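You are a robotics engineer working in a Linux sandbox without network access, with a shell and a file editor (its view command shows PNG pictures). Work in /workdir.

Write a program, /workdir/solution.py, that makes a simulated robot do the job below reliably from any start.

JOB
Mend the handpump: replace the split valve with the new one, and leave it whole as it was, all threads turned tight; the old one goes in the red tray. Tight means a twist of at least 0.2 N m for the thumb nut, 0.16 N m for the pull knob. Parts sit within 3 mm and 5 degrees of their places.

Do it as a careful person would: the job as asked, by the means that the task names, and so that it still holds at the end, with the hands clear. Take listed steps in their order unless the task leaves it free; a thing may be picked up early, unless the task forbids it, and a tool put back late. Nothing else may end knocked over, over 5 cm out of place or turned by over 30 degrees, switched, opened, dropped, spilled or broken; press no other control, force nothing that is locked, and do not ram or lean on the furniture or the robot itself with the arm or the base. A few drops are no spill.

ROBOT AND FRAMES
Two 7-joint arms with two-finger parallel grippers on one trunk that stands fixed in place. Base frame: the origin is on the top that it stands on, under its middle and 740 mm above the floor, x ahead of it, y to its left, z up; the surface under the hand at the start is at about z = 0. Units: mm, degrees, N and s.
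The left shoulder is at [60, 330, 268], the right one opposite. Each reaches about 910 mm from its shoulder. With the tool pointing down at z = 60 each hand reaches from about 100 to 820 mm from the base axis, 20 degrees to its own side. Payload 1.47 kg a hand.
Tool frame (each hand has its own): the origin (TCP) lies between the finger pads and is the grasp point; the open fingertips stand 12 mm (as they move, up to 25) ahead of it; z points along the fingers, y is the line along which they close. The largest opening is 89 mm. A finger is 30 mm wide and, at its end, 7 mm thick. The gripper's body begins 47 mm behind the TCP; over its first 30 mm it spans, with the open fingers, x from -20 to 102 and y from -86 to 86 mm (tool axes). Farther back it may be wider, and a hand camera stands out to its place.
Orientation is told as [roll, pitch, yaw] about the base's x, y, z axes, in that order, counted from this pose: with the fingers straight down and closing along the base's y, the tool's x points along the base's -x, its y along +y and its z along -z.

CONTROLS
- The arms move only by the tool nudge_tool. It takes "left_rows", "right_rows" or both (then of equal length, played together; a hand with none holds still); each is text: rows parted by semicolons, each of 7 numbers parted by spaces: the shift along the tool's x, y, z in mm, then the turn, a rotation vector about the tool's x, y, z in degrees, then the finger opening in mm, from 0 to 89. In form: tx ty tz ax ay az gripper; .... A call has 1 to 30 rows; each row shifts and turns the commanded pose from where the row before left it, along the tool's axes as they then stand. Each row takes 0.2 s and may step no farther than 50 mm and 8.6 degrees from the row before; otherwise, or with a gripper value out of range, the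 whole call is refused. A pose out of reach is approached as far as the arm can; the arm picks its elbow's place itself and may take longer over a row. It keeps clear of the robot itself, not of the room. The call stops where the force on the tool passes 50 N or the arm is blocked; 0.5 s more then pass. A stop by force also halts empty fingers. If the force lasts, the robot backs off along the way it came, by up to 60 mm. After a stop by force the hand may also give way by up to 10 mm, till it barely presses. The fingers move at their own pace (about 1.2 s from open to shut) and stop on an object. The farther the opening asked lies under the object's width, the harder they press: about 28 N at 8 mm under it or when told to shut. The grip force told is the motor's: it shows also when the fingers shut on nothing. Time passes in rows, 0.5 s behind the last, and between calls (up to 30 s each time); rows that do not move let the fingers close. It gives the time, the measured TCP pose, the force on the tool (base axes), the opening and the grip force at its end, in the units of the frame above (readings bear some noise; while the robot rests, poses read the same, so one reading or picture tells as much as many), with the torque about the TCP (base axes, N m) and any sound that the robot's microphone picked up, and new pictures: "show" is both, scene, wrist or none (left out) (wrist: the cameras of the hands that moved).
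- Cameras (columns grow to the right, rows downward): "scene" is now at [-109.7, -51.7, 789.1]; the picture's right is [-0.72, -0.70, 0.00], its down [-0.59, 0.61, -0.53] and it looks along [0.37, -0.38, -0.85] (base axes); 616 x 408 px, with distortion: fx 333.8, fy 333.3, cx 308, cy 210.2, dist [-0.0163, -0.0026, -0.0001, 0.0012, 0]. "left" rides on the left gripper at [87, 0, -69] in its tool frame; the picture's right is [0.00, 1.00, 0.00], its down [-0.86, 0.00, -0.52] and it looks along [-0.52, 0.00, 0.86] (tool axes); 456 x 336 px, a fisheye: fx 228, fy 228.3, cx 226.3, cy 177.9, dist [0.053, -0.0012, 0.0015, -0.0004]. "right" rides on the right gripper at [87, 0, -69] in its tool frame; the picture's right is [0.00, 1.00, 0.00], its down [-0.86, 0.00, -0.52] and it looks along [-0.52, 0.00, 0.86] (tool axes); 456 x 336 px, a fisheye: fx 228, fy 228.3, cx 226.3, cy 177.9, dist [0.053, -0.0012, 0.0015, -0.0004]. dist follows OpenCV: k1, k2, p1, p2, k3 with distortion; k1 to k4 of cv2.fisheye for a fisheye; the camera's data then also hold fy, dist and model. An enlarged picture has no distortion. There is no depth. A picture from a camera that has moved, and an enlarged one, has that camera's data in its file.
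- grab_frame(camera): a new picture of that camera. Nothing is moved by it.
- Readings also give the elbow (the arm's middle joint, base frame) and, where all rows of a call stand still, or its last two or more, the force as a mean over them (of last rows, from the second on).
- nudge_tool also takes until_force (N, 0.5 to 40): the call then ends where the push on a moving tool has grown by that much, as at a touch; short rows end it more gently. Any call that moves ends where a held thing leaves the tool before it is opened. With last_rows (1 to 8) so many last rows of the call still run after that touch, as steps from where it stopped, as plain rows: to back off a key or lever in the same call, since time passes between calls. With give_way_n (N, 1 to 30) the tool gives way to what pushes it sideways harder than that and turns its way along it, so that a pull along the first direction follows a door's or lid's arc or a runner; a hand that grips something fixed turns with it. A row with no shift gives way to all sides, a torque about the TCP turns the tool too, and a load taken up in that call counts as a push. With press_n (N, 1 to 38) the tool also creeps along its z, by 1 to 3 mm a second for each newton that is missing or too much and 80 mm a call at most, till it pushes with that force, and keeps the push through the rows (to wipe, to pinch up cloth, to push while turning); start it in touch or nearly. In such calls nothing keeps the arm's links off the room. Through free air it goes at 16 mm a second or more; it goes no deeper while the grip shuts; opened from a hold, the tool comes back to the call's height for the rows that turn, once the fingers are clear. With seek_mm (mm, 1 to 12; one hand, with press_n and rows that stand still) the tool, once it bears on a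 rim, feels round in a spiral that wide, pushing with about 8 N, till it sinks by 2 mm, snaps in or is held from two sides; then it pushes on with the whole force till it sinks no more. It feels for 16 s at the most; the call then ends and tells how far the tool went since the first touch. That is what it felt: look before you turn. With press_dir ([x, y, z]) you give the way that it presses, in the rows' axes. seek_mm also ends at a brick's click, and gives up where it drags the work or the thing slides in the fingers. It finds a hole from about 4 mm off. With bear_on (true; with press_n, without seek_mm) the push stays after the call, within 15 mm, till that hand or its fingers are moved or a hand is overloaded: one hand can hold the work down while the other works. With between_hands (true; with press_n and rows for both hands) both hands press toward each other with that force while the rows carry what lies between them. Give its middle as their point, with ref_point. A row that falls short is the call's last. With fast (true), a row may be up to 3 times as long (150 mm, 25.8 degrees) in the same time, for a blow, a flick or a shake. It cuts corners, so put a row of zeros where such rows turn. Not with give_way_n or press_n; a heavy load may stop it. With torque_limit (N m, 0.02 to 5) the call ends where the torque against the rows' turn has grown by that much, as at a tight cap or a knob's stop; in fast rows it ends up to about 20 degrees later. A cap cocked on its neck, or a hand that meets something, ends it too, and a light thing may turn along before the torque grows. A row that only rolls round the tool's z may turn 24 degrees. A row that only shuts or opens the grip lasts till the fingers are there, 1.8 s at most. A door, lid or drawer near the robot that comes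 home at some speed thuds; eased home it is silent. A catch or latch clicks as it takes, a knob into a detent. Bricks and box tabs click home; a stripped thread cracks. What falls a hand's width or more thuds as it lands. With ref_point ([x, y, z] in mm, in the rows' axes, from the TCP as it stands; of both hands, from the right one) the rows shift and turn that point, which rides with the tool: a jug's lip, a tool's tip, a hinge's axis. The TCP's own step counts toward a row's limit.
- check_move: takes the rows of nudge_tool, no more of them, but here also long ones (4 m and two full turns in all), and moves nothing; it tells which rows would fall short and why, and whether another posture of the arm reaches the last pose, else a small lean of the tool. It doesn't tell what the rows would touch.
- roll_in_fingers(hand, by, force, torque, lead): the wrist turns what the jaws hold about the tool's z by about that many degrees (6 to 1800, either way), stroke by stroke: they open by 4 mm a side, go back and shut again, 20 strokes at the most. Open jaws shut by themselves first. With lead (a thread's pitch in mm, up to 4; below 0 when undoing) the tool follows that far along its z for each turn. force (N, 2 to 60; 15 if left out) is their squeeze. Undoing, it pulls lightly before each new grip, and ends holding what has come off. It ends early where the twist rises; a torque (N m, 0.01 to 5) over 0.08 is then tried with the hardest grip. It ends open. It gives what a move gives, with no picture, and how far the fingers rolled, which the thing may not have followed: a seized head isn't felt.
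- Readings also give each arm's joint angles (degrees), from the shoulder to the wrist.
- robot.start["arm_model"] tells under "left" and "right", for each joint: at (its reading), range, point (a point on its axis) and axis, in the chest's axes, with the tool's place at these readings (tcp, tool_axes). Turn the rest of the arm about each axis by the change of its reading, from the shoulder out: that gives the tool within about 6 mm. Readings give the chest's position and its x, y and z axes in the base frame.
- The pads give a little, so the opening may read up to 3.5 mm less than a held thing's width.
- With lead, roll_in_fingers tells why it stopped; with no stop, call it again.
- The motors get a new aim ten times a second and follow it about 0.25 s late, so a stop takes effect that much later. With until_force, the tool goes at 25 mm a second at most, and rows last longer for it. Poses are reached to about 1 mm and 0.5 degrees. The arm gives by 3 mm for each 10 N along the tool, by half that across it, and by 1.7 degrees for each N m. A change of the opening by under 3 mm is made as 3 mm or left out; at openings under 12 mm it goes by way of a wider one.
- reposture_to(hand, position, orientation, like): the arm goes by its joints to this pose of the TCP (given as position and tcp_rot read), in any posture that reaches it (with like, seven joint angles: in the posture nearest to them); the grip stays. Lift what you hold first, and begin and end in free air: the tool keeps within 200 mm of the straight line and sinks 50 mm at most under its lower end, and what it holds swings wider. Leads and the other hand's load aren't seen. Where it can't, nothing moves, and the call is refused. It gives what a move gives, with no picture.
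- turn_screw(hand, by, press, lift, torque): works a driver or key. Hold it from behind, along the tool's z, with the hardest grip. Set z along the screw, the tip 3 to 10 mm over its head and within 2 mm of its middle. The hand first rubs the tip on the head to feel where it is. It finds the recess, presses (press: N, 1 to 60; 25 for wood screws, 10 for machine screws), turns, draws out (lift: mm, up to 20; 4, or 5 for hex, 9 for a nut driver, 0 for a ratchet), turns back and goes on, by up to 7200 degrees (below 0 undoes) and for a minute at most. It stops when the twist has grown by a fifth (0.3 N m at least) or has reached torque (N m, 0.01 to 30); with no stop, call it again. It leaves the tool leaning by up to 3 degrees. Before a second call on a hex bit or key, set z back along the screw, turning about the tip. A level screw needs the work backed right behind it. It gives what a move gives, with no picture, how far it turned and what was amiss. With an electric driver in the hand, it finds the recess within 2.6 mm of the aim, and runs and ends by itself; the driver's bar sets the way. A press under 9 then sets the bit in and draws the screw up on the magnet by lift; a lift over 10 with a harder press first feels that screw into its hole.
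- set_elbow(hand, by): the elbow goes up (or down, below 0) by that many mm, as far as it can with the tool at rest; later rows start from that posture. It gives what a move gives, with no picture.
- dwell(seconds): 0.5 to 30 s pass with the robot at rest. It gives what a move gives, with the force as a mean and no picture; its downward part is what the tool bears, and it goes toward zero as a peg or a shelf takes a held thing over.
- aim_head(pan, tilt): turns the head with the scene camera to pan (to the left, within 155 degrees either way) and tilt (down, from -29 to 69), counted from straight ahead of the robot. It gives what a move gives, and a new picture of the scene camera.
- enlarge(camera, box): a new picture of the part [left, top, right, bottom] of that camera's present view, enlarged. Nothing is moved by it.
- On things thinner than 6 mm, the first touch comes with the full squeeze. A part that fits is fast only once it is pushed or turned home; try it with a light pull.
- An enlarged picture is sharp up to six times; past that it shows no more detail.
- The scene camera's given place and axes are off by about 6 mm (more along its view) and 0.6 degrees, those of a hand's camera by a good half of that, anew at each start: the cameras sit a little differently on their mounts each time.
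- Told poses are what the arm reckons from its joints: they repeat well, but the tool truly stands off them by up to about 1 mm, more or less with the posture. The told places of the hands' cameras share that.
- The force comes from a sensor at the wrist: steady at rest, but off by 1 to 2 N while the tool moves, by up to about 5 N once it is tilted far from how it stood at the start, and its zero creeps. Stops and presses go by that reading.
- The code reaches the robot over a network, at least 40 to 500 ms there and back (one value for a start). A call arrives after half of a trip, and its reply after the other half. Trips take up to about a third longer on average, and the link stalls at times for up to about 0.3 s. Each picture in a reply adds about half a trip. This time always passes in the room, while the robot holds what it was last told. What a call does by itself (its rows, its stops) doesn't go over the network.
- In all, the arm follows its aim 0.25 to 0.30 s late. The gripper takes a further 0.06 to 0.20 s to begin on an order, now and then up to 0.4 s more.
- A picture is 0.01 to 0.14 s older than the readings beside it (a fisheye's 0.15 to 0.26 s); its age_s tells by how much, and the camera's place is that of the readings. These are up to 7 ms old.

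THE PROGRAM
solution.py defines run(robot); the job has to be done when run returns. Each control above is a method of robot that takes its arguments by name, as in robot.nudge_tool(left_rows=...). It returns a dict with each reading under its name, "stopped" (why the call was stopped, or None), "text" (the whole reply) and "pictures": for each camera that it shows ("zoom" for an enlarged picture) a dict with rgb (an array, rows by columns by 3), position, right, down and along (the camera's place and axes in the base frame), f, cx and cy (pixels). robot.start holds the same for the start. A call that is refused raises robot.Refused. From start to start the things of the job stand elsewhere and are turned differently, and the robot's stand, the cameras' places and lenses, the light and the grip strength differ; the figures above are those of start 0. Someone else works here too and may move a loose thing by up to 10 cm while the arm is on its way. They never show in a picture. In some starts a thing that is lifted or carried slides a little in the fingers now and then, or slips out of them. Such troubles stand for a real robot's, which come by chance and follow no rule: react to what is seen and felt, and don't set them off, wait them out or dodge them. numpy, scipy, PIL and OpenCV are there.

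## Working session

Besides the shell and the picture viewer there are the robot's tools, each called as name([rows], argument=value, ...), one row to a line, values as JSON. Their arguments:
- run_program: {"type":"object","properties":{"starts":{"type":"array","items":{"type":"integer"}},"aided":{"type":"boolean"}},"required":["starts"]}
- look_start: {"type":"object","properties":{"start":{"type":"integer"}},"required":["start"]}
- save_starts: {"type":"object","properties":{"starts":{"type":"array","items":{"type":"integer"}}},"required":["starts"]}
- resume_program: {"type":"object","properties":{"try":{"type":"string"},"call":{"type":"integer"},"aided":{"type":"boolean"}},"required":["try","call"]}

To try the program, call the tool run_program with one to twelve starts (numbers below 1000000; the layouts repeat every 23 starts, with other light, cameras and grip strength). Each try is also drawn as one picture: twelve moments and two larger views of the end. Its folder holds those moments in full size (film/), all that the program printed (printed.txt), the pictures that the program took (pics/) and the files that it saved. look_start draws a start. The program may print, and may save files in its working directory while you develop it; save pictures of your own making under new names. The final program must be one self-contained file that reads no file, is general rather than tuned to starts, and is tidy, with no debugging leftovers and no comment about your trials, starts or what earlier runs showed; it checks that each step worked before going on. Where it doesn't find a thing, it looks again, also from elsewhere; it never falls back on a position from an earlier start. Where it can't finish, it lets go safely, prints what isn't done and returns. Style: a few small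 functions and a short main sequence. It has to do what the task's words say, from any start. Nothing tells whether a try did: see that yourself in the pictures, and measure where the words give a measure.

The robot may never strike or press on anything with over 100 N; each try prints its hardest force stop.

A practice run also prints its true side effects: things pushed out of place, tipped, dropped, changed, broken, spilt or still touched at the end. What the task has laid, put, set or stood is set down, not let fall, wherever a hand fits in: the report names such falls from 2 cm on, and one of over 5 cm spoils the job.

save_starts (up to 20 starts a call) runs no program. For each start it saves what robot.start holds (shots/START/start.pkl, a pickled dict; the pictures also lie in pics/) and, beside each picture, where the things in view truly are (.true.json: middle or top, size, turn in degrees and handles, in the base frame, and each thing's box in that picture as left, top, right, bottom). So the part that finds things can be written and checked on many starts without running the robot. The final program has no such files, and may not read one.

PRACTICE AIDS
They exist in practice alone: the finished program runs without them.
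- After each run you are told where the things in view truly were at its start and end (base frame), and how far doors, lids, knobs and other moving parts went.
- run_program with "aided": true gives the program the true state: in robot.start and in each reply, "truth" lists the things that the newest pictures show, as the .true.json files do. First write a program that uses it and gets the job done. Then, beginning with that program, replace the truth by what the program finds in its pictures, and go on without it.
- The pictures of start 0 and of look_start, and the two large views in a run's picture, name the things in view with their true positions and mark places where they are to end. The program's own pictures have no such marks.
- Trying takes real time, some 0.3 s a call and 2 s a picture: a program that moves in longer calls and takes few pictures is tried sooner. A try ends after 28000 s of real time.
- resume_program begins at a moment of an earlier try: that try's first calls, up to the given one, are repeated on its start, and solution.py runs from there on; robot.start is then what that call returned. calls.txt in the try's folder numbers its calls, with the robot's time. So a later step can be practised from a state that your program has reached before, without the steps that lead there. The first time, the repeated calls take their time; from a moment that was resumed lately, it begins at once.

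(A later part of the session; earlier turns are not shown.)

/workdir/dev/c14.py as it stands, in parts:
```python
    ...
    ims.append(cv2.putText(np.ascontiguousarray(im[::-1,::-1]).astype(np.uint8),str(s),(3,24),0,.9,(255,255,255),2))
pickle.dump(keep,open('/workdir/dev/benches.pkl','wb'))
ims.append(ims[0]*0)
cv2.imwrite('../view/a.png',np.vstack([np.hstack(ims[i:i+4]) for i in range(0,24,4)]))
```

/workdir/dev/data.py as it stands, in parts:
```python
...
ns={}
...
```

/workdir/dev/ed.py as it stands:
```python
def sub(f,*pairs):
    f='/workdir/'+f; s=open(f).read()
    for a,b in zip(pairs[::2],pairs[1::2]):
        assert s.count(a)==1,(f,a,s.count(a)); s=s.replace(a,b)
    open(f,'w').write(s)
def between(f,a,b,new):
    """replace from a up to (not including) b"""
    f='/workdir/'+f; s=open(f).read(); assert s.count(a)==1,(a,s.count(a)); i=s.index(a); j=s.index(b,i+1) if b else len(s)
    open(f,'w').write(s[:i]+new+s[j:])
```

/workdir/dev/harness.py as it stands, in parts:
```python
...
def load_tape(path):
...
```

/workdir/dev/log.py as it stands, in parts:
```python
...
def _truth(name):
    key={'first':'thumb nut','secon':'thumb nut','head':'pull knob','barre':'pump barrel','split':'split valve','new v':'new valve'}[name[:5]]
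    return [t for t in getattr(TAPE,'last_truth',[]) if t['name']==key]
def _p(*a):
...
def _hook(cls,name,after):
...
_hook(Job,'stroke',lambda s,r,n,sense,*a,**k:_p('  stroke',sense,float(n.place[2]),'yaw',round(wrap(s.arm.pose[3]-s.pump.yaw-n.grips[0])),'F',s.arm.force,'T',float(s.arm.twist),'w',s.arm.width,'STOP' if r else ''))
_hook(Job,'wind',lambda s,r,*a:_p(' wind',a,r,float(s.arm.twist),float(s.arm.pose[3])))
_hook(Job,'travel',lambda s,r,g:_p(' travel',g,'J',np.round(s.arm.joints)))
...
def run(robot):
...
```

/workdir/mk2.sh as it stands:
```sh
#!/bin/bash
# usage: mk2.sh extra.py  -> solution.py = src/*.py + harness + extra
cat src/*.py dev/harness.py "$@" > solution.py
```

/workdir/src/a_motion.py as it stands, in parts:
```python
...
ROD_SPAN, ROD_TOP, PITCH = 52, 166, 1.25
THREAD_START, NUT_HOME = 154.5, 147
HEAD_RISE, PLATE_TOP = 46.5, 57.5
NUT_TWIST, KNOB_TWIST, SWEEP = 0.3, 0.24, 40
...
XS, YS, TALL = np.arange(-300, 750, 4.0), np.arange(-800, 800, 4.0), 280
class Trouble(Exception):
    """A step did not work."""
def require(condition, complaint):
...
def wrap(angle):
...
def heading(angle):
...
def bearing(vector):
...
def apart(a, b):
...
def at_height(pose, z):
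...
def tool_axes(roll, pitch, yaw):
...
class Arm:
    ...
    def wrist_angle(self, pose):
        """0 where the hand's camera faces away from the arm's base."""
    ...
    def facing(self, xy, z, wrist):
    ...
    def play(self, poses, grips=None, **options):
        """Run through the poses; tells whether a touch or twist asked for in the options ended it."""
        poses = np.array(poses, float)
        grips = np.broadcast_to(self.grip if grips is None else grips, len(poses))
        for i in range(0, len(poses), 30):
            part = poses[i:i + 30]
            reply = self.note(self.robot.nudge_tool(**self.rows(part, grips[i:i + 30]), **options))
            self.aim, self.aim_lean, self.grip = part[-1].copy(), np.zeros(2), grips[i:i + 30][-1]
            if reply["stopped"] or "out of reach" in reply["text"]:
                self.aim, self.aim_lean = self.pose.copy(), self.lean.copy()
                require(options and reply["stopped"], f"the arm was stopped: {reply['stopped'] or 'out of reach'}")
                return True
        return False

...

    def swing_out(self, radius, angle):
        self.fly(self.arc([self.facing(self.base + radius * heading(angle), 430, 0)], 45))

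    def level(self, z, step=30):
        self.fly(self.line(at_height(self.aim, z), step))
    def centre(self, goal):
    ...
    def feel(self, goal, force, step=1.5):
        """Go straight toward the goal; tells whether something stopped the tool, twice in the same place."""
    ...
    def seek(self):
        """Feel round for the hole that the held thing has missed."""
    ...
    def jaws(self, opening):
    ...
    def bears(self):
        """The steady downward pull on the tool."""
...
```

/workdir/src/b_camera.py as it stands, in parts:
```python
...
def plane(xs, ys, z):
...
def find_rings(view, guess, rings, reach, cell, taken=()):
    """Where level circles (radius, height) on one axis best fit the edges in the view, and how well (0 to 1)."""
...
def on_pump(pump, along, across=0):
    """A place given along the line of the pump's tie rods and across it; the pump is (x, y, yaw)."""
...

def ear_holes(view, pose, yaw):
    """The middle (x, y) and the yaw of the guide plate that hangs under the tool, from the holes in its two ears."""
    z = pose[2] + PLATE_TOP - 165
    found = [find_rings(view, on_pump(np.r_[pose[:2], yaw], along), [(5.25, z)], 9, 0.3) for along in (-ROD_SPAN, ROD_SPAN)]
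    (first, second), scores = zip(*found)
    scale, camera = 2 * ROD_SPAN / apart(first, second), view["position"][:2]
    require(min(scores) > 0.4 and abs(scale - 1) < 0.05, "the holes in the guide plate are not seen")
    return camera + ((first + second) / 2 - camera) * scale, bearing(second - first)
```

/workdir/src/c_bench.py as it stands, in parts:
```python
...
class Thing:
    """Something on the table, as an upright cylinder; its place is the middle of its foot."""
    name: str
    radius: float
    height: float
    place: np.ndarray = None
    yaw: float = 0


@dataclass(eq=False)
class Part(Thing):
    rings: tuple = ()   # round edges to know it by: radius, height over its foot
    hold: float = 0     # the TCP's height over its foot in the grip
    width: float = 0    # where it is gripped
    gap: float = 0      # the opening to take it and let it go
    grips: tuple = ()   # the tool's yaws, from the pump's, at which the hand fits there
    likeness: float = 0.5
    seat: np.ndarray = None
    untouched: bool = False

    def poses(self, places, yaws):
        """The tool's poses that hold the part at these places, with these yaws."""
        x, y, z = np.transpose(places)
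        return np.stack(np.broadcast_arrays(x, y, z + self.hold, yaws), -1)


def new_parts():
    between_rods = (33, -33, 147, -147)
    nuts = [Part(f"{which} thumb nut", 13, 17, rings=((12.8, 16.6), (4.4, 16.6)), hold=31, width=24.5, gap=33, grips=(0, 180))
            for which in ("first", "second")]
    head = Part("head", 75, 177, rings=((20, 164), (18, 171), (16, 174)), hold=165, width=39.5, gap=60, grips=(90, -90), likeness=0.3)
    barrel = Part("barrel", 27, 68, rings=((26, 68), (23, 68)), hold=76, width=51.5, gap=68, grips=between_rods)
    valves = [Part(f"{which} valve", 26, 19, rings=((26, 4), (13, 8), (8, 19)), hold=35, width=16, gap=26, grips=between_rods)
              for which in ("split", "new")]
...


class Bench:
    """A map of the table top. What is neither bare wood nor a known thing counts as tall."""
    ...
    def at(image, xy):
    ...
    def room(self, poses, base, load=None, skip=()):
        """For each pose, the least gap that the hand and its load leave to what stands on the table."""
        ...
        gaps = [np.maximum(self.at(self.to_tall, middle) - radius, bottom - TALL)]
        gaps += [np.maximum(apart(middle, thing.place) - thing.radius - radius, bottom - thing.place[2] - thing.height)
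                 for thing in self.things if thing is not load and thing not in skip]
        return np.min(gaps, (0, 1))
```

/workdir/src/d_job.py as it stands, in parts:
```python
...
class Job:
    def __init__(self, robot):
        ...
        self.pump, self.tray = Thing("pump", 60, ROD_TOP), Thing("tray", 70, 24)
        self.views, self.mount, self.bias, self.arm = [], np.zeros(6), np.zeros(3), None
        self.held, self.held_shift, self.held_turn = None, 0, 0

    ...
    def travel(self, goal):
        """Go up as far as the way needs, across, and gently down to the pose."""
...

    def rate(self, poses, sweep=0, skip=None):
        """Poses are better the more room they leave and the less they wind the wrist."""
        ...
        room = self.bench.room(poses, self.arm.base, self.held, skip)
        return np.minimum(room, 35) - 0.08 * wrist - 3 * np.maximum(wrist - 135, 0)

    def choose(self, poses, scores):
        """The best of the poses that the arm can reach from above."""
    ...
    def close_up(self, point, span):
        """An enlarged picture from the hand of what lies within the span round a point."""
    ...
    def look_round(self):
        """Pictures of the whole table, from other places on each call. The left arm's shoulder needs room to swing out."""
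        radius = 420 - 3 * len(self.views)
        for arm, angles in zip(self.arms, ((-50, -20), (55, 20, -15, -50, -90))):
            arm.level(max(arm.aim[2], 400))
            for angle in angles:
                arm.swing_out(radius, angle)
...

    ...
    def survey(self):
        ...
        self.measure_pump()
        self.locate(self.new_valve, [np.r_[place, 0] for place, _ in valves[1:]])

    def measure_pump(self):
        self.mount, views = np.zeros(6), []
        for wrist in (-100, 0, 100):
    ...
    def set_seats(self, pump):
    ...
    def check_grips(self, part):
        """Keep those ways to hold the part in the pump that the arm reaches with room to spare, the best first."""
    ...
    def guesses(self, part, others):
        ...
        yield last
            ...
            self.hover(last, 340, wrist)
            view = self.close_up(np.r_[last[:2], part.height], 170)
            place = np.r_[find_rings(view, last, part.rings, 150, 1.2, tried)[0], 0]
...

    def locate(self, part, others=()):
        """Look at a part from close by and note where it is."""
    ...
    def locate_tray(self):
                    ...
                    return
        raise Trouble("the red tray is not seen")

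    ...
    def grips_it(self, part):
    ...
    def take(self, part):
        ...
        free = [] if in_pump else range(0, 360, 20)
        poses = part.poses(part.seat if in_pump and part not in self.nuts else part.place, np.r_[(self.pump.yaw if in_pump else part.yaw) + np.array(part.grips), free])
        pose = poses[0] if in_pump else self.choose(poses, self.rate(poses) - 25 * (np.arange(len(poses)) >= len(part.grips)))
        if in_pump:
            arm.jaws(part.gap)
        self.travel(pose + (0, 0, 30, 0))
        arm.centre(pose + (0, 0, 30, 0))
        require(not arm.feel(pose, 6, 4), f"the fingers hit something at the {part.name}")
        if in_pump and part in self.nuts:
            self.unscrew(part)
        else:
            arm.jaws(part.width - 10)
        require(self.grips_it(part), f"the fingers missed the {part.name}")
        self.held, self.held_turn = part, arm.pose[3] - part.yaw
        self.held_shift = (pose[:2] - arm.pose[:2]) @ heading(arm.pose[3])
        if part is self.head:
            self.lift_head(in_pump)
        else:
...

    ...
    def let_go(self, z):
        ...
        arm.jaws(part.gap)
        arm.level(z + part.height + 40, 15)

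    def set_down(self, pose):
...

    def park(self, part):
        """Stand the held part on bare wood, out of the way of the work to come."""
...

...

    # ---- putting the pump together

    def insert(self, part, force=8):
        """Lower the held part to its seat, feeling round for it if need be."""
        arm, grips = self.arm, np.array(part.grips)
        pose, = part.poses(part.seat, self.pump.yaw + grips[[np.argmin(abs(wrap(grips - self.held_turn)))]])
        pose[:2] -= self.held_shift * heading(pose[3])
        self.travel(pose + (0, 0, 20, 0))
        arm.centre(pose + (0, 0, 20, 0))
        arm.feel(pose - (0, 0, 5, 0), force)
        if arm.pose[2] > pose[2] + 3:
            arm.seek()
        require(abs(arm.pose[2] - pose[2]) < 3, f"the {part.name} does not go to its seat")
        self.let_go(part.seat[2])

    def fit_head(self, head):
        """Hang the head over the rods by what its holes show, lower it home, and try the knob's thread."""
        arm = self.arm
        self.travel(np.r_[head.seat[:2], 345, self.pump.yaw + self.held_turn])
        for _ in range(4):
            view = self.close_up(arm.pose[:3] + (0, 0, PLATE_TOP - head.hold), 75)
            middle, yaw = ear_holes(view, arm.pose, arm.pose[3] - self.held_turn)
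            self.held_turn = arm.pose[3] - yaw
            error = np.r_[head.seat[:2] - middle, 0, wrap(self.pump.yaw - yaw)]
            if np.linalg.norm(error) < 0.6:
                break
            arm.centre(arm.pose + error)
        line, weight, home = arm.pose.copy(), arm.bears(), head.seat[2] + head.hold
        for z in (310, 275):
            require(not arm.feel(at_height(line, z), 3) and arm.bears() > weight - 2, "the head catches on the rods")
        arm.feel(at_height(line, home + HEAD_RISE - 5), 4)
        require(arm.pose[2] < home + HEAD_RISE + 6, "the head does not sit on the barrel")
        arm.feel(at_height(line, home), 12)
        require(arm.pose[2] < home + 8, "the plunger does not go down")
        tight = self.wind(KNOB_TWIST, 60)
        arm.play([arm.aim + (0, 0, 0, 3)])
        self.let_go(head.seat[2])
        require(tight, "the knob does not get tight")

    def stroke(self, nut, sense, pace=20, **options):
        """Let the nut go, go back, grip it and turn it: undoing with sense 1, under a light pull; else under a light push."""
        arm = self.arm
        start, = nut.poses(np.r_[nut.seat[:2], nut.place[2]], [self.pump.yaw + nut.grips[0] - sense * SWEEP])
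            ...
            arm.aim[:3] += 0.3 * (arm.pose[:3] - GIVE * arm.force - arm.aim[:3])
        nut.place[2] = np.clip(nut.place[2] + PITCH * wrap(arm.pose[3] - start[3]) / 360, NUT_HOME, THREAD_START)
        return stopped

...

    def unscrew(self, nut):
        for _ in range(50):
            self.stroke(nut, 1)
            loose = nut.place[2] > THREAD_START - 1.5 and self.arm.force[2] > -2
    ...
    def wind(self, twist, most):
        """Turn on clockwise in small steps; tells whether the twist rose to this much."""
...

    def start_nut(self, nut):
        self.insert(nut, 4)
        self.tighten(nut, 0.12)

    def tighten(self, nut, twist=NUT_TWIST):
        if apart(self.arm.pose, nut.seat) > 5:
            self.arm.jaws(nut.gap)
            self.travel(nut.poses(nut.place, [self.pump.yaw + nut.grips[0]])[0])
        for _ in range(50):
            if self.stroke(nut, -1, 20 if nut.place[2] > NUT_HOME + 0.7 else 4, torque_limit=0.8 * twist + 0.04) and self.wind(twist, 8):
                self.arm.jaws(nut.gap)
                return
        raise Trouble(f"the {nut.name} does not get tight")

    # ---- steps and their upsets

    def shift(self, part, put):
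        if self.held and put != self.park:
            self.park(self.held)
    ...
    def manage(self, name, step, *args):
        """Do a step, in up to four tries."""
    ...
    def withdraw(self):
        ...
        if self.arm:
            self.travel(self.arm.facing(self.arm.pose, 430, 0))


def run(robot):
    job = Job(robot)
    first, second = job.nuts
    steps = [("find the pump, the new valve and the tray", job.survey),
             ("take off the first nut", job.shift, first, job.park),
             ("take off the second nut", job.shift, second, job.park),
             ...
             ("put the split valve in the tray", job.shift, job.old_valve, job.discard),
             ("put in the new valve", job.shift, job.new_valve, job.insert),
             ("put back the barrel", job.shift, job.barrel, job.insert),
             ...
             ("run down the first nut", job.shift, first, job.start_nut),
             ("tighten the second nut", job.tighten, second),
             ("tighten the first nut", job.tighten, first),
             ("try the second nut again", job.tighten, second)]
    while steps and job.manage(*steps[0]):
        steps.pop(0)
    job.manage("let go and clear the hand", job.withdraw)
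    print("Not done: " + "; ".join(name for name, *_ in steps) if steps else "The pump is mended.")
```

```bash
cd /workdir; cp -r src dev/src_027; python3 - <<'E'
import sys; sys.path.insert(0,'dev')
from ed import *
sub('src/a_motion.py',
'HEAD_RISE, PLATE_TOP = 46.5, 57.5','HEAD_RISE, EAR_TOP = 46.5, 21',
'''                require(options and reply["stopped"], f"the arm was stopped: {reply['stopped'] or 'out of reach'}")
''','''                why = reply["stopped"] or "out of reach"
                require(options and reply["stopped"] and "left the tool" not in why, f"the arm was stopped: {why}")
''')
between('src/b_camera.py','def ear_holes',None,'''def ear_holes(view, guess, z):
    """The middle and the yaw (x, y, yaw) of the hanging head, from the holes in its two ears."""
    found = [find_rings(view, on_pump(guess, along), [(5.25, z)], 11, 0.3) for along in (-ROD_SPAN, ROD_SPAN)]
    (first, second), scores = zip(*found)
    scale, camera = 2 * ROD_SPAN / apart(first, second), view["position"][:2]
    require(min(scores) > 0.35 and abs(scale - 1) < 0.05, "the holes in the head's ears are not seen")
    return np.r_[camera + ((first + second) / 2 - camera) * scale, guess[2] + wrap(bearing(second - first) - guess[2])]
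''')
sub('src/c_bench.py',
'''    yaw: float = 0

''','''    yaw: float = 0
    stalk: float = 0    # the height of a thin upper part
    
'''.replace('    \n','\n'),
'''    untouched: bool = False
''','''    untouched: bool = False
    home: float = None  # of a nut: the TCP's height with the fingertips on it, as it was found
''',
'Part("head", 75, 177, rings','Part("head", 75, 75, stalk=177, rings',
'''        gaps += [np.maximum(apart(middle, thing.place) - thing.radius - radius, bottom - thing.place[2] - thing.height)
                 for thing in self.things if thing is not load and thing not in skip]
''','''        gaps += [np.maximum(apart(middle, thing.place) - girth - radius, bottom - thing.place[2] - height)
                 for thing in self.things if thing is not load and thing not in skip
                 for girth, height in ((thing.radius, thing.height), (min(thing.radius, 25), thing.stalk))]
''')
sub('src/d_job.py',
'''        radius = 420 - 3 * len(self.views)
''','''        radius = 420 - 3 * len(self.views)
        self.arms[1].swing_out(radius, -15)
''',
'''            arm.level(max(arm.aim[2], 400))
''','',
'np.r_[last[:2], part.height]','np.r_[last[:2], part.rings[0][1]]',
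'''        arm.level(z + part.height + 40, 15)''','''        arm.level(z + part.rings[-1][1] + 43, 15)''',
'''        if in_pump:
            arm.jaws(part.gap)
        self.travel(pose + (0, 0, 30, 0))
        arm.centre(pose + (0, 0, 30, 0))
        require(not arm.feel(pose, 6, 4), f"the fingers hit something at the {part.name}")
        if in_pump and part in self.nuts:
            self.unscrew(part)
        else:
            arm.jaws(part.width - 10)
''','''        if in_pump and part in self.nuts:
            self.unscrew(part)
        else:
            arm.jaws(part.gap + 12 * (not in_pump))
            self.travel(pose + (0, 0, 30, 0))
            arm.centre(pose + (0, 0, 30, 0))
            require(not arm.feel(pose, 6, 4), f"the fingers hit something at the {part.name}")
            arm.jaws(part.width - 10)
''',
'part.poses(part.seat if in_pump and part not in self.nuts else part.place,','part.poses(part.seat if in_pump else part.place,',
)
sub('src/a_motion.py','''    def swing_out(self, radius, angle):
''','''    def swing_out(self, radius, angle):
        if self.aim[2] < 400:
            self.level(400)
''')
between('src/d_job.py','    def park(','    # ---- putting','''    def berths(self, part):
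        """Poses that would stand the part on bare wood, and how well each leaves the work to come its room."""
        bench, arm = self.bench, self.arm
        spots = bench.cells[::3, ::3][bench.to_edge[::3, ::3] > min(part.radius, 35) + 22]
        clear = (abs(apart(spots, arm.base) - 410) < 195) & (apart(spots, self.idle.base) > 250) & (spots[:, 0] > 80)
        yaws = [arm.pose[3]] if part is self.head else range(0, 360, 30)
        poses = np.vstack([part.poses(spots[clear & (apart(spots, (0, 0)) > part.radius + 150)], yaw) for yaw in yaws])
        require(len(poses), f"there is no room for the {part.name}")
        crowding = sum(np.maximum(part.radius + (115 if part.height > 30 else 80) - apart(poses, thing.place), 0)
                       for thing in (self.pump, self.tray, self.new_valve) if thing is not part)
        wide = np.minimum(bench.at(bench.to_edge, poses), 80)
        return poses, self.rate(poses, skip=()) + 0.4 * wide - 0.6 * crowding - 0.05 * apart(poses, arm.pose)

    def park(self, part):
        pose = self.choose(*self.berths(part))
        try:
            self.set_down(pose)
        except Trouble:
            if self.grips_it(part):
                self.bench.things.append(Thing("something in the way", 40, 30, np.r_[pose[:2], 0]))
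            raise

    def discard(self, part):
        """Lay the held part in the tray, off its middle if that is easier to reach."""
        self.locate_tray()
        tray = np.r_[self.tray.place[:2], self.tray.yaw]
        spots = np.array([np.r_[on_pump(tray, along, across), 4] for along in (0, -20, 20) for across in (0, -9, 9)])
        poses = np.vstack([part.poses(spots, yaw) for yaw in range(0, 360, 20)])
        cramped = np.maximum(190 - apart(poses, self.arm.base), 0) + np.maximum(250 - apart(poses, self.idle.base), 0)
        self.set_down(self.choose(poses, self.rate(poses) - 0.5 * apart(poses, tray) - 2 * cramped))
        self.locate_tray()
        require(apart(part.place, self.tray.place) < 40, f"the {part.name} is not in the tray")

''')
between('src/d_job.py','    def insert(','    def stroke(','''    def insert(self, part, force=8):
        """Lower the held part to its seat, feeling round for it if need be."""
        arm, grips = self.arm, np.array(part.grips)
        grip = grips[np.argmin(abs(wrap(grips - self.held_turn)))]
        require(part is not self.new_valve or abs(wrap(grip - self.held_turn)) < 3, "the valve is held the wrong way round")
        pose, = part.poses(part.seat, [self.pump.yaw + grip])
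        pose[:2] -= self.held_shift * heading(pose[3])
        self.travel(pose + (0, 0, 20, 0))
        arm.centre(pose + (0, 0, 20, 0))
        arm.feel(pose - (0, 0, 5, 0), force)
        if arm.pose[2] > pose[2] + 3:
            arm.seek()
        require(abs(arm.pose[2] - pose[2]) < 3, f"the {part.name} does not go to its seat")
        self.let_go(part.seat[2])

    def fit_valve(self, valve):
        self.insert(valve)
        self.locate(valve)
        require(apart(valve.place, valve.seat) < 2.5 and abs(wrap(valve.yaw - self.pump.yaw)) < 4.5, "the valve sits askew")

    def thread_head(self, head):
        """Hang the head over the rods by what its holes show and lower it; tells whether the rods went through."""
        arm = self.arm
        arm.level(345, 5)
        for _ in range(3):
            weight, ears = arm.bears(), arm.pose[:3] + (0, 0, EAR_TOP - head.hold)
            guess = np.r_[ears[:2], arm.pose[3] - self.held_turn]
            seen = np.mean([ear_holes(self.close_up(ears, 75), guess, ears[2]) for _ in range(2)], 0)
            self.held_turn, error = arm.pose[3] - seen[2], np.r_[head.seat[:2] - seen[:2], 0, wrap(self.pump.yaw - seen[2])]
            arm.centre(arm.pose + error)
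            if np.linalg.norm(error) < 1.2:
                break
        upper, lower = at_height(arm.pose, 310), np.r_[0.65 * arm.pose[:2] + 0.35 * head.seat[:2], 275, arm.pose[3]]
        return all(not arm.feel(goal, 3) and arm.bears() > weight - 2 for goal in (upper, lower))

    def fit_head(self, head):
        """Lower the head onto the barrel, push the plunger down upright, and try the knob's thread."""
        arm, home = self.arm, head.seat[2] + head.hold
        self.travel(np.r_[head.seat[:2], 345, self.pump.yaw + self.held_turn])
        require(any(self.thread_head(head) for _ in range(4)), "the head catches on the rods")
        arm.feel(at_height(arm.aim, home + HEAD_RISE - 5), 4)
        require(arm.pose[2] < home + HEAD_RISE + 6, "the head does not sit on the barrel")
        axis = head.seat[:2] - self.held_shift * heading(arm.pose[3])
        arm.centre(np.r_[axis, arm.pose[2:]])
        arm.feel(at_height(arm.aim, home), 12)
        require(arm.pose[2] < home + 8, "the plunger does not go down")
        tight = self.wind(KNOB_TWIST, 60)
        arm.play([arm.aim + (0, 0, 0, 3)])
        self.let_go(head.seat[2])
        require(tight, "the knob does not get tight")

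    def gauge(self, nut):
        """Feel the nut's height with the fingertips astride its rod; end with the open jaws round it."""
        arm = self.arm
        over, = nut.poses(np.r_[nut.seat[:2], THREAD_START + 18], [self.pump.yaw + nut.grips[0]])
        arm.jaws(nut.gap)
        if apart(arm.pose, over) > 5:
            self.travel(over)
        arm.centre(over)
        arm.jaws(14)
        require(arm.feel(over - (0, 0, 20, 0), 3), f"the {nut.name} is not felt on its rod")
        arm.play([arm.aim - (0, 0, 1.5, 0)] * 2)
        nut.home = nut.home or arm.pose[2]
        nut.place[2] = NUT_HOME + arm.pose[2] - nut.home
        arm.play([arm.aim + (0, 0, 5, 0)] * 2, [14, nut.gap])
        require(not arm.feel(at_height(over, nut.place[2] + nut.hold), 6, 4), f"the fingers hit something at the {nut.name}")

''')
sub('src/d_job.py','''    def unscrew(self, nut):
''','''    def unscrew(self, nut):
        self.gauge(nut)
''',
'NUT_HOME, THREAD_START)\n        return stopped','NUT_HOME - 2, THREAD_START)\n        return stopped',
'"put in the new valve", job.shift, job.new_valve, job.insert','"put in the new valve", job.shift, job.new_valve, job.fit_valve',
'''             ("tighten the second nut", job.tighten, second),
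             ("tighten the first nut", job.tighten, first),
             ("try the second nut again", job.tighten, second)]''','''             ("make the first nut snug", job.tighten, first, 0.12),
             ("tighten the second nut", job.tighten, second, NUT_TWIST),
             ("tighten the first nut", job.tighten, first, NUT_TWIST),
             ("try the second nut again", job.tighten, second, NUT_TWIST)]''',
'''    job.manage("let go and clear the hand", job.withdraw)
''','''    if not job.manage("clear the hand", job.withdraw):
        job.manage("let go", job.lower_here)
''',
'''            self.travel(self.arm.facing(self.arm.pose, 430, 0))
''','''            self.travel(self.arm.facing(self.arm.pose, 430, 0))

    def lower_here(self):
        """The last resort: lower what is held till it rests on something, and let it go."""
        if self.held:
            self.arm.feel(at_height(self.arm.aim, self.held.hold - 5), 4, 4)
            self.let_go(self.arm.pose[2] - self.held.hold)
''')
between('src/d_job.py','    def start_nut(','    # ---- steps','''    def start_nut(self, nut):
        """Screw the nut on till it stands just over the guide plate, which one nut alone would tip."""
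        self.insert(nut, 4)
        for _ in range(5):
            self.gauge(nut)
            if nut.place[2] < NUT_HOME + 0.8:
                return
            for _ in range(int(min(nut.place[2] - NUT_HOME - 0.3, 6) / (PITCH * 2 * SWEEP / 360))):
                require(not (self.stroke(nut, -1, torque_limit=0.25) and self.wind(0.2, 8)), f"the {nut.name} binds")
        raise Trouble(f"the {nut.name} does not run down")

    def tighten(self, nut, twist):
        self.gauge(nut)
        tight = any(self.stroke(nut, -1, 4, torque_limit=0.8 * twist + 0.04) and self.wind(twist, 8) for _ in range(20))
        self.arm.jaws(nut.gap)
        require(tight and abs(nut.place[2] - NUT_HOME) < 2.5, f"the {nut.name} does not get tight in its place")

''')
sub('dev/log.py',"_hook(Job,'wind'","_hook(Job,'gauge',lambda s,r,n:_p(' gauge',n.name,round(float(n.place[2]-NUT_HOME),2),float(n.home)))\n_hook(Job,'thread_head',lambda s,r,n:_p(' thread_head',r,s.arm.pose[:2]-n.seat[:2]))\n_hook(Job,'wind'")
E
cat > dev/c15.py <<'E'
from data import *
globals().update(ns)
import pickle,types
B=pickle.load(open('/workdir/dev/benches.pkl','rb'))
start=load_tape('/workdir/runs/027_start6/tape.pkl')[0][2]
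ims=[]
for s in range(23):
    job=Job(types.SimpleNamespace(start=start)); b=job.bench=Bench.__new__(Bench); b.__dict__.update(B[s]); b.cells=plane(XS,YS,0); T=b.T
    for th,n in ((job.pump,'pull knob'),(job.tray,'red tray'),(job.new_valve,'new valve')): th.place=np.r_[T[n]['centre'][:2],0]; th.yaw=T[n]['yaw']
    job.pump.yaw=T['guide plate']['yaw']
    b.things=[job.pump,job.tray,job.new_valve]
    job.idle=max(job.arms,key=lambda arm:min(apart(t.place,arm.base) for t in b.things)); job.arm,=(a for a in job.arms if a is not job.idle)
    job.set_seats(np.r_[job.pump.place[:2],job.pump.yaw]); job.route=lambda *a:1
    for p in (*job.nuts,job.head,job.barrel,job.old_valve,job.new_valve): job.check_grips(p)
    for p in (*job.nuts,job.head,job.barrel,job.old_valve): p.place=p.seat.copy(); b.things.append(p)
    C=b.colours; im=np.clip(np.exp(np.dstack([C[...,1]-.4,0*C[...,0],C[...,0]+.35])+C[...,2:])*90,0,255); im[~b.top]*=.3; im[b.to_tall==0]=(0,155,0); im=np.ascontiguousarray(im.astype(np.uint8))
    out=[]
    for p in (*job.nuts,job.head,job.barrel):
        job.held=p; job.arm.pose=p.poses(p.seat,[job.pump.yaw+p.grips[0]])[0]
        poses,sc=job.berths(p); q=poses[np.argmax(sc)]
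        out.append((round(float(b.room(q[None],job.arm.base,p)[0])),round(float(b.at(b.to_edge,q[None])[0])),round(float(job.arm.wrist_angle(q)))))
        p.place=np.r_[q[:2],0]; cv2.circle(im,(int((q[1]-YS[0])/4),int((q[0]-XS[0])/4)),int(p.radius/4),(255,255,255),1)
    job.held=None
    later=[]
    for p,pl,yaws in ((job.old_valve,job.old_valve.seat,job.pump.yaw+np.array(job.old_valve.grips[:1])),(job.old_valve,job.tray.place+(0,0,4),np.arange(0,360,20)),(job.new_valve,job.new_valve.place,job.new_valve.yaw+np.array(job.new_valve.grips)),(job.new_valve,job.new_valve.seat,job.pump.yaw+np.array(job.new_valve.grips))):
        ps=p.poses(pl,yaws); skip=[t for t in b.things if apart(t.place,pl)<t.radius]
        r=b.room(ps,job.arm.base,None,skip); later.append(round(float(r[np.argmax(job.rate(ps))])) if len(later)<3 else round(float(r.min())))
    print(s,job.arm.side,out,later)
    ims.append(cv2.putText(np.ascontiguousarray(im[::-1,::-1]),str(s),(3,24),0,.9,(255,255,255),2))
ims.append(ims[0]*0)
cv2.imwrite('../view/a.png',np.vstack([np.hstack(ims[i:i+4]) for i in range(0,24,4)]))
E
cd dev; python3 c15.py
```

```text
0 right [(35, 106, 19), (29, 72, 4), (40, 108, 24), (35, 72, 18)] [56, 64, 31, 38]
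1 right [(38, 80, 10), (35, 80, -1), (39, 120, 41), (38, 113, -7)] [30, 48, 24, 17]
2 right [(37, 89, -14), (38, 120, -7), (49, 123, -15), (42, 140, 0)] [60, 42, -7, 60]
3 right [(36, 102, -15), (37, 79, 22), (-17, 79, 95), (34, 62, -7)] [38, 40, 39, 38]
4 right [(37, 82, -16), (35, 88, 3), (36, 119, 38), (37, 88, -16)] [34, 39, 30, 34]
5 right [(38, 89, -6), (34, 86, 9), (42, 107, 30), (37, 88, -7)] [69, 41, 37, 69]
6 right [(35, 102, -17), (34, 82, 47), (29, 61, 68), (21, 51, -3)] [76, 35, 47, 76]
7 right [(36, 96, -9), (35, 150, 16), (36, 119, 21), (44, 88, 4)] [42, 40, 53, 42]
8 right [(36, 96, 2), (38, 141, 0), (35, 117, 31), (40, 80, 12)] [33, 54, 35, 31]
9 right [(38, 82, -9), (39, 151, 16), (36, 120, 21), (40, 84, 4)] [38, 35, 47, 33]
10 right [(35, 80, -1), (38, 120, -4), (42, 123, 26), (45, 88, -2)] [40, 73, 55, 40]
11 right [(38, 93, -15), (35, 80, -40), (-17, 76, 93), (37, 68, 1)] [36, 47, 30, 31]
12 right [(36, 107, -12), (40, 113, -15), (45, 136, -16), (39, 184, -2)] [91, 38, 24, 89]
13 left [(36, 88, 0), (37, 80, 6), (35, 60, 6), (38, 84, -21)] [38, 33, 36, 38]
14 right [(36, 89, 18), (44, 94, 16), (36, 109, 51), (35, 79, 0)] [31, 25, 31, 23]
15 right [(35, 97, -17), (45, 82, -13), (-11, 62, 93), (38, 74, 20)] [52, 51, 27, 48]
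16 right [(34, 88, -10), (35, 115, -13), (37, 114, 47), (44, 80, -4)] [47, 62, 31, 40]
17 right [(35, 85, -32), (38, 85, -5), (46, 85, -92), (49, 80, 14)] [56, 41, -7, 55]
18 left [(36, 84, 0), (37, 84, 8), (34, 60, 48), (38, 95, 10)] [38, 33, 4, 38]
19 right [(40, 101, 10), (34, 76, -10), (86, 82, 67), (30, 54, -7)] [86, 51, 35, 86]
20 left [(37, 92, -12), (38, 80, 1), (47, 80, 25), (40, 104, 7)] [47, 43, -25, 47]
21 right [(37, 88, -12), (44, 105, -8), (36, 118, -22), (35, 78, 22)] [38, 41, 40, 38]
22 left [(36, 88, 0), (37, 80, 6), (35, 57, 9), (38, 86, -21)] [38, 39, -11, 38]
```

View /workdir/view/a.png

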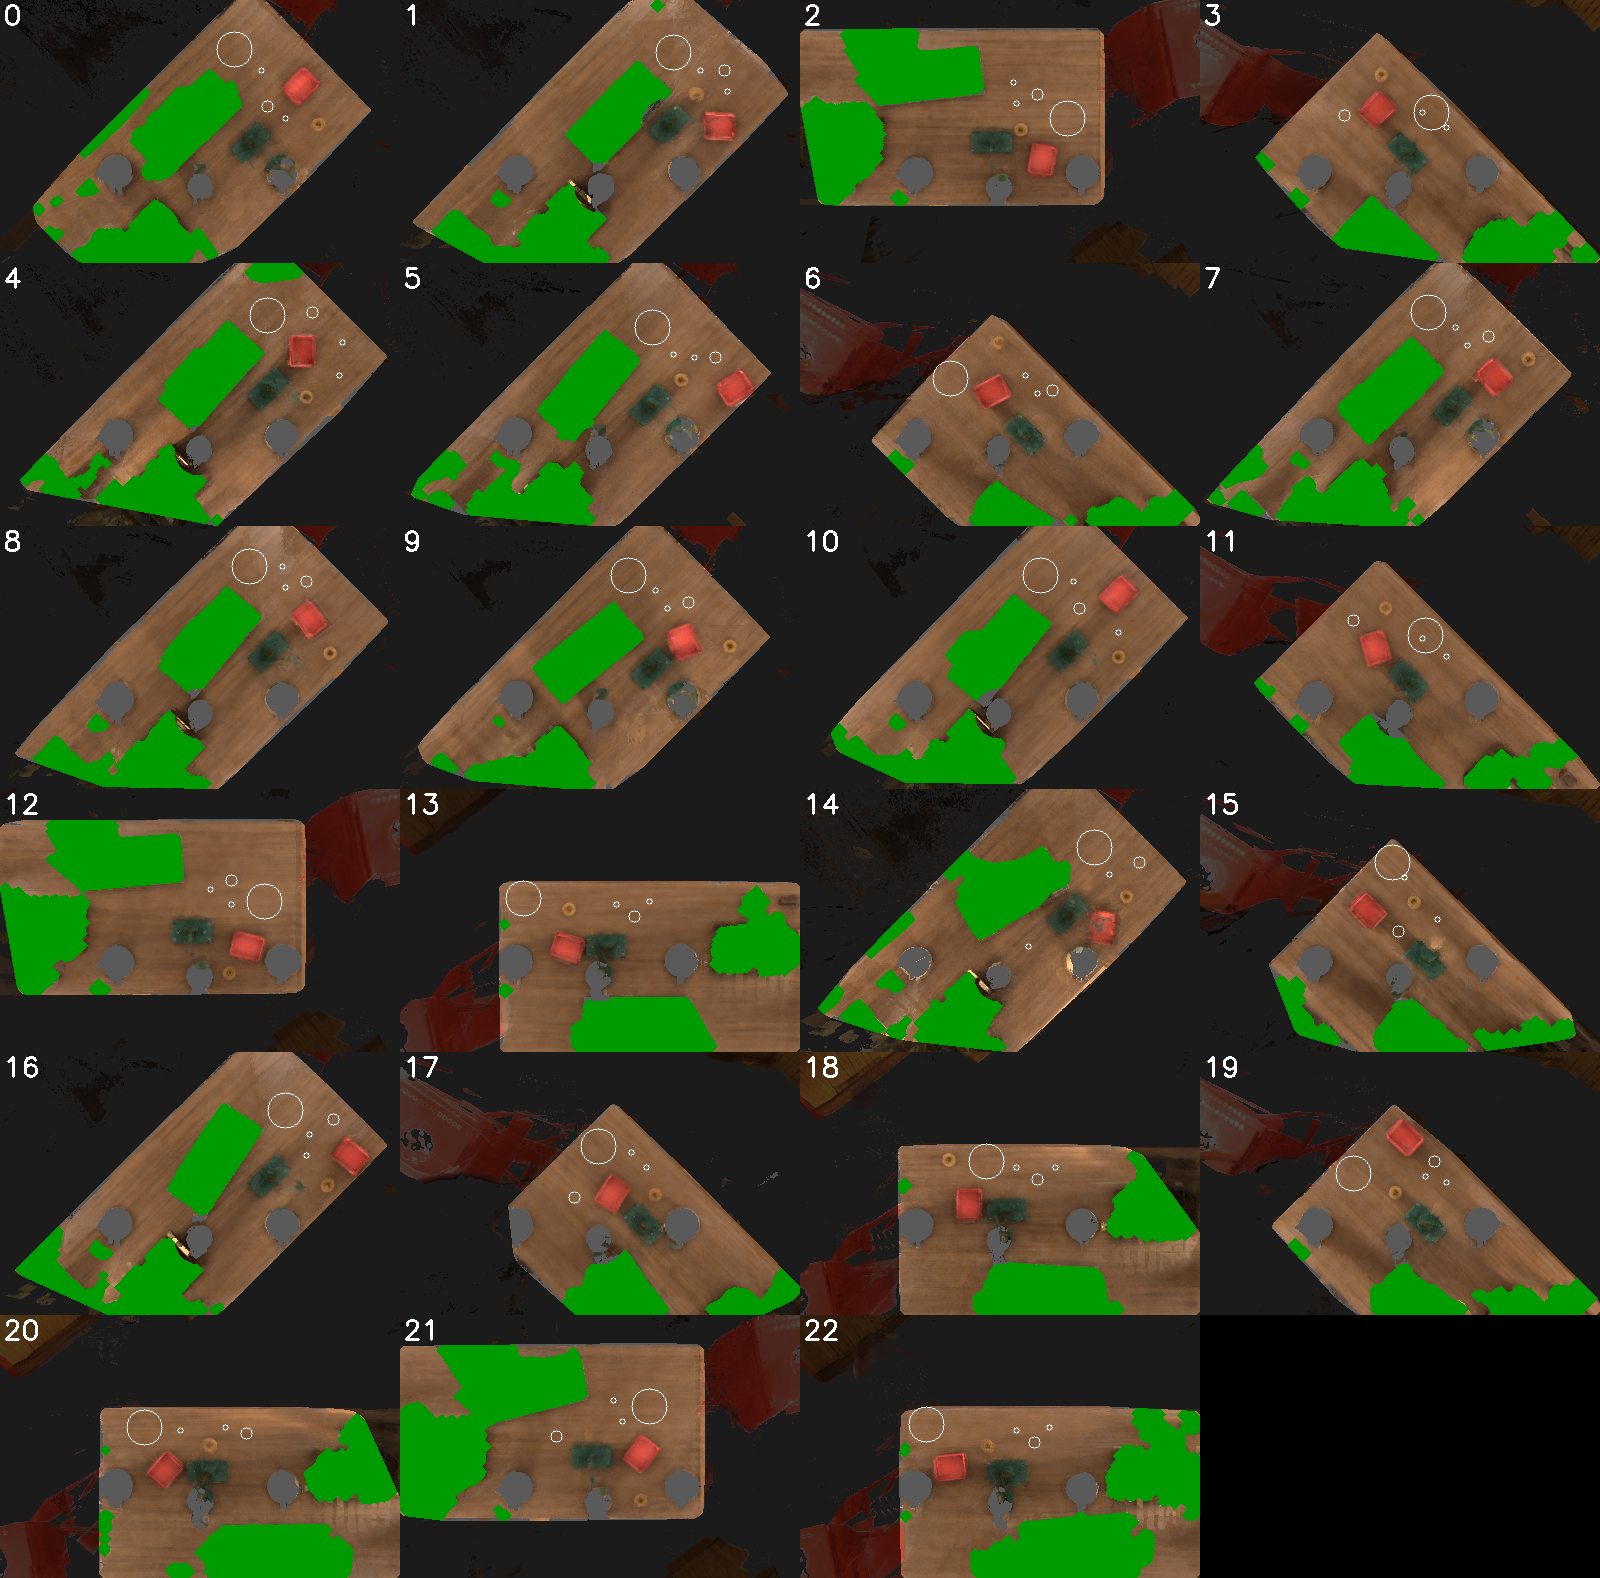

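```bash
cd /workdir; python3 - <<'E'
import sys; sys.path.insert(0,'dev')
from ed import *
between('src/d_job.py','    def berths(','        try:','''    def berth(self, part):
        """A pose that stands the part on bare wood and leaves room for the work to come."""
        bench, arm = self.bench, self.arm
        spots = bench.cells[::3, ::3][bench.to_edge[::3, ::3] > min(part.radius, 35) + 22]
        clear = (abs(apart(spots, arm.base) - 410) < 195) & (apart(spots, self.idle.base) > 250) & (spots[:, 0] > 80)
        yaws = [self.pump.yaw + part.grips[0]] if part is self.head else range(0, 360, 30)
        poses = np.vstack([part.poses(spots[clear & (apart(spots, (0, 0)) > part.radius + 150)], yaw) for yaw in yaws])
        room = bench.room(poses, arm.base, part, [self.kept_free] if part is self.head else [])
        require((room > 8).any(), f"there is no room for the {part.name}")
        crowding = sum(np.maximum(part.radius + (115 if part.height > 30 else 80) - apart(poses, thing.place), 0)
                       for thing in (self.pump, self.tray, self.new_valve) if thing is not part)
        scores = self.rate(poses, room=room) + 0.4 * np.minimum(bench.at(bench.to_edge, poses), 80) - 0.6 * crowding
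        return self.choose(poses[room > 8], (scores - 0.05 * apart(poses, part.place))[room > 8])

    def park(self, part):
        pose = self.berth(part)
''')
between('src/d_job.py','    def rate(','        return np.minimum(room, 35)','''    def rate(self, poses, sweep=0, room=None):
        """Poses are better the more room they leave and the less they wind the wrist."""
        if room is None:
            beneath = [thing for thing in self.bench.things if apart(thing.place, poses[0]) < thing.radius]
            room = self.bench.room(poses, self.arm.base, self.held, beneath)
        wrist = abs(self.arm.wrist_angle(poses)) + sweep
''')
sub('src/d_job.py','''        self.views, self.mount,''','''        self.kept_free = Thing("berth for the head", 60, 0)
        self.views, self.mount,''',
'''for place, _ in valves[1:]])
''','''for place, _ in valves[1:]])
        self.kept_free.place = np.r_[self.berth(self.head)[:2], 0]
        bench.things.append(self.kept_free)
''')
sub('dev/c15.py','''    out=[]
''','''    out=[]; job.kept_free.place=np.r_[job.berth(job.head)[:2],0]; b.things.append(job.kept_free)
''','poses,sc=job.berths(p); q=poses[np.argmax(sc)]','q=job.berth(p)','b.room(q[None],job.arm.base,p)','b.room(q[None],job.arm.base,p,[job.kept_free])')
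E
cd dev; python3 c15.py
```

```text
0 right [(29, 72, 4), (41, 79, -18), (39, 107, 33), (35, 72, 18)] [56, 42, 31, 38]
1 right [(38, 80, 10), (35, 80, -1), (39, 120, 41), (38, 113, -7)] [30, 48, 24, 17]
2 right [(43, 124, 0), (39, 109, 4), (38, 120, -37), (38, 156, 15)] [60, 42, -7, 60]
3 right [(32, 79, -72), (34, 62, 23), (46, 79, 95), (23, 51, -44)] [38, 42, 38, 38]
4 right [(37, 82, -16), (35, 88, 3), (36, 119, 38), (37, 88, -16)] [34, 39, 30, 34]
5 right [(50, 87, 5), (40, 105, 7), (42, 124, 33), (38, 102, -11)] [69, 51, 24, 69]
6 right [(49, 78, -8), (32, 79, 1), (46, 76, 94), (27, 76, -12)] [41, 40, 26, 31]
7 right [(49, 88, 5), (45, 104, -3), (36, 119, 31), (48, 71, -13)] [42, 46, 53, 42]
8 right [(48, 80, 12), (36, 79, -2), (42, 124, 41), (51, 85, 10)] [33, 51, 41, 31]
9 right [(49, 84, 4), (38, 93, -6), (42, 117, 30), (36, 122, 10)] [38, 42, 47, 33]
10 right [(35, 80, -1), (38, 82, -16), (39, 116, 38), (39, 144, -1)] [31, 42, 55, 31]
11 right [(39, 85, 4), (33, 80, 20), (40, 85, 92), (30, 61, -5)] [31, 39, 36, 31]
12 right [(38, 100, -1), (35, 112, -5), (46, 121, -42), (30, 78, -8)] [35, 40, 24, 31]
13 left [(35, 76, -8), (32, 80, -2), (56, 100, 65), (11, 100, -2)] [31, 33, 38, 31]
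14 right [(54, 84, -2), (44, 94, 16), (36, 105, 54), (35, 86, 6)] [31, 25, 42, 23]
15 right [(35, 97, -17), (21, 79, -5), (70, 62, 93), (21, 62, -3)] [76, 59, 27, 75]
16 right [(32, 79, -5), (36, 130, 2), (36, 99, 53), (38, 88, -5)] [31, 62, 31, 31]
17 right [(34, 85, -31), (49, 80, 14), (48, 85, -81), (40, 88, -5)] [56, 44, -7, 55]
18 left [(44, 84, 21), (25, 84, 27), (45, 96, 66), (11, 79, 29)] [31, 33, 31, 31]
19 right [(41, 81, -7), (40, 82, -8), (46, 76, 94), (37, 88, 2)] [35, 40, 38, 31]
20 left [(37, 92, -12), (38, 80, 1), (47, 80, 25), (40, 104, 7)] [47, 43, -25, 47]
21 right [(37, 80, 2), (67, 145, 0), (41, 111, -44), (35, 78, 22)] [38, 34, 40, 35]
22 left [(34, 87, 5), (34, 76, 25), (46, 100, 65), (29, 82, -9)] [31, 45, -11, 31]
```

```bash
cd /workdir/dev; cat > mock.py <<'E'
from data import *
globals().update(ns)
import pickle,types
B=pickle.load(open('/workdir/dev/benches.pkl','rb'))
start=load_tape('/workdir/runs/027_start6/tape.pkl')[0][2]
class R:
    Refused=KeyError
    def __init__(s): s.start=start; s.r={k:v for k,v in start.items() if k not in('pictures','truth')}; s.r.update(stopped=None,text=''); s.nz={}; s.on={}; s.n=0
    def check_move(s,**k): return {'text':'every row is in reach'}
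    def set_elbow(s,**k): return dict(s.r)
    def nudge_tool(s,right_rows=None,left_rows=None,**o):
        s.n+=1
        r=s.r; r['stopped']=None; p=np.array(r['right_position'],float); A=tool_axes(*r['right_tcp_rot']); held=job.held
        for row in right_rows.split(';'):
            v=np.array(row.split(),float); assert np.linalg.norm(v[:3])<=50 and np.linalg.norm(v[3:6])<=24,row
            p=p+A@v[:3]; A=A@Rotation.from_rotvec(v[3:6],degrees=True).as_matrix()
            near=[n for n in job.nuts if apart(p,n.seat)<5]; floor=-99
            if held: floor=held.hold+(held.seat[2] if apart(p,held.seat)<8 else 0)
            elif near and abs(v[6]-14)<.1: floor=s.nz.get(near[0].name,147)+41.5
            r['right_width']=v[6]+10 if any(abs(v[6]-(q.width-10))<.01 for q in(*job.nuts,job.head,job.barrel,job.new_valve)) else v[6]
            if near and not held and r['right_width']==24.5: s.nz[near[0].name]=float(np.clip(s.nz.get(near[0].name,147)-v[5]/360*1.25,147,154.5))
            r['right_ft_torque']=[0,0,.35*(held is job.head or bool(near) and s.nz.get(near[0].name)==147)]
            if o.get('torque_limit') and r['right_ft_torque'][2]: r['stopped']='torque'
            if p[2]<floor:
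                p[2]=floor
                if o: r['stopped']='touch'; break
        r['right_position']=p; r['right_tcp_rot']=Rotation.from_matrix(A@np.diag([-1.,1,-1])).as_euler('xyz',degrees=True)
        r['right_contact_force']=[0,0,-9*(held is job.head and p[2]>held.hold+5+43*(apart(p,held.seat)<8))]
        return dict(r)
robot=R(); job=Job(robot)
def survey():
    s=6; b=job.bench=Bench.__new__(Bench); b.__dict__.update(B[s]); b.cells=plane(XS,YS,0); T=b.T
    for th,n in ((job.pump,'pull knob'),(job.tray,'red tray'),(job.new_valve,'new valve')): th.place=np.r_[T[n]['centre'][:2],0]; th.yaw=T[n]['yaw']
    job.pump.yaw=45; b.things=[job.pump,job.tray,job.new_valve]; job.idle,job.arm=job.arms
    job.set_seats(np.r_[job.pump.place[:2],job.pump.yaw])
    for p in (*job.nuts,job.head,job.barrel,job.old_valve,job.new_valve): job.check_grips(p)
    for p in (*job.nuts,job.head,job.barrel,job.old_valve): p.place=p.seat.copy(); p.yaw=45; p.untouched=True; b.things.append(p)
    job.kept_free.place=np.r_[job.berth(job.head)[:2],0]; b.things.append(job.kept_free)
job.survey=survey; job.locate=lambda *a:0; job.locate_tray=lambda:0; job.close_up=lambda *a:0
ns['ear_holes']=lambda v,g,z:g+(1,2,.3); ns['Job']=lambda r:job
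run(robot); print(robot.n,robot.nz)
E
python3 mock.py; cd ..; ./mk2.sh dev/log.py
```

```text
The pump is mended.
465 {'first thumb nut': 147.0, 'second thumb nut': 147.0}
```

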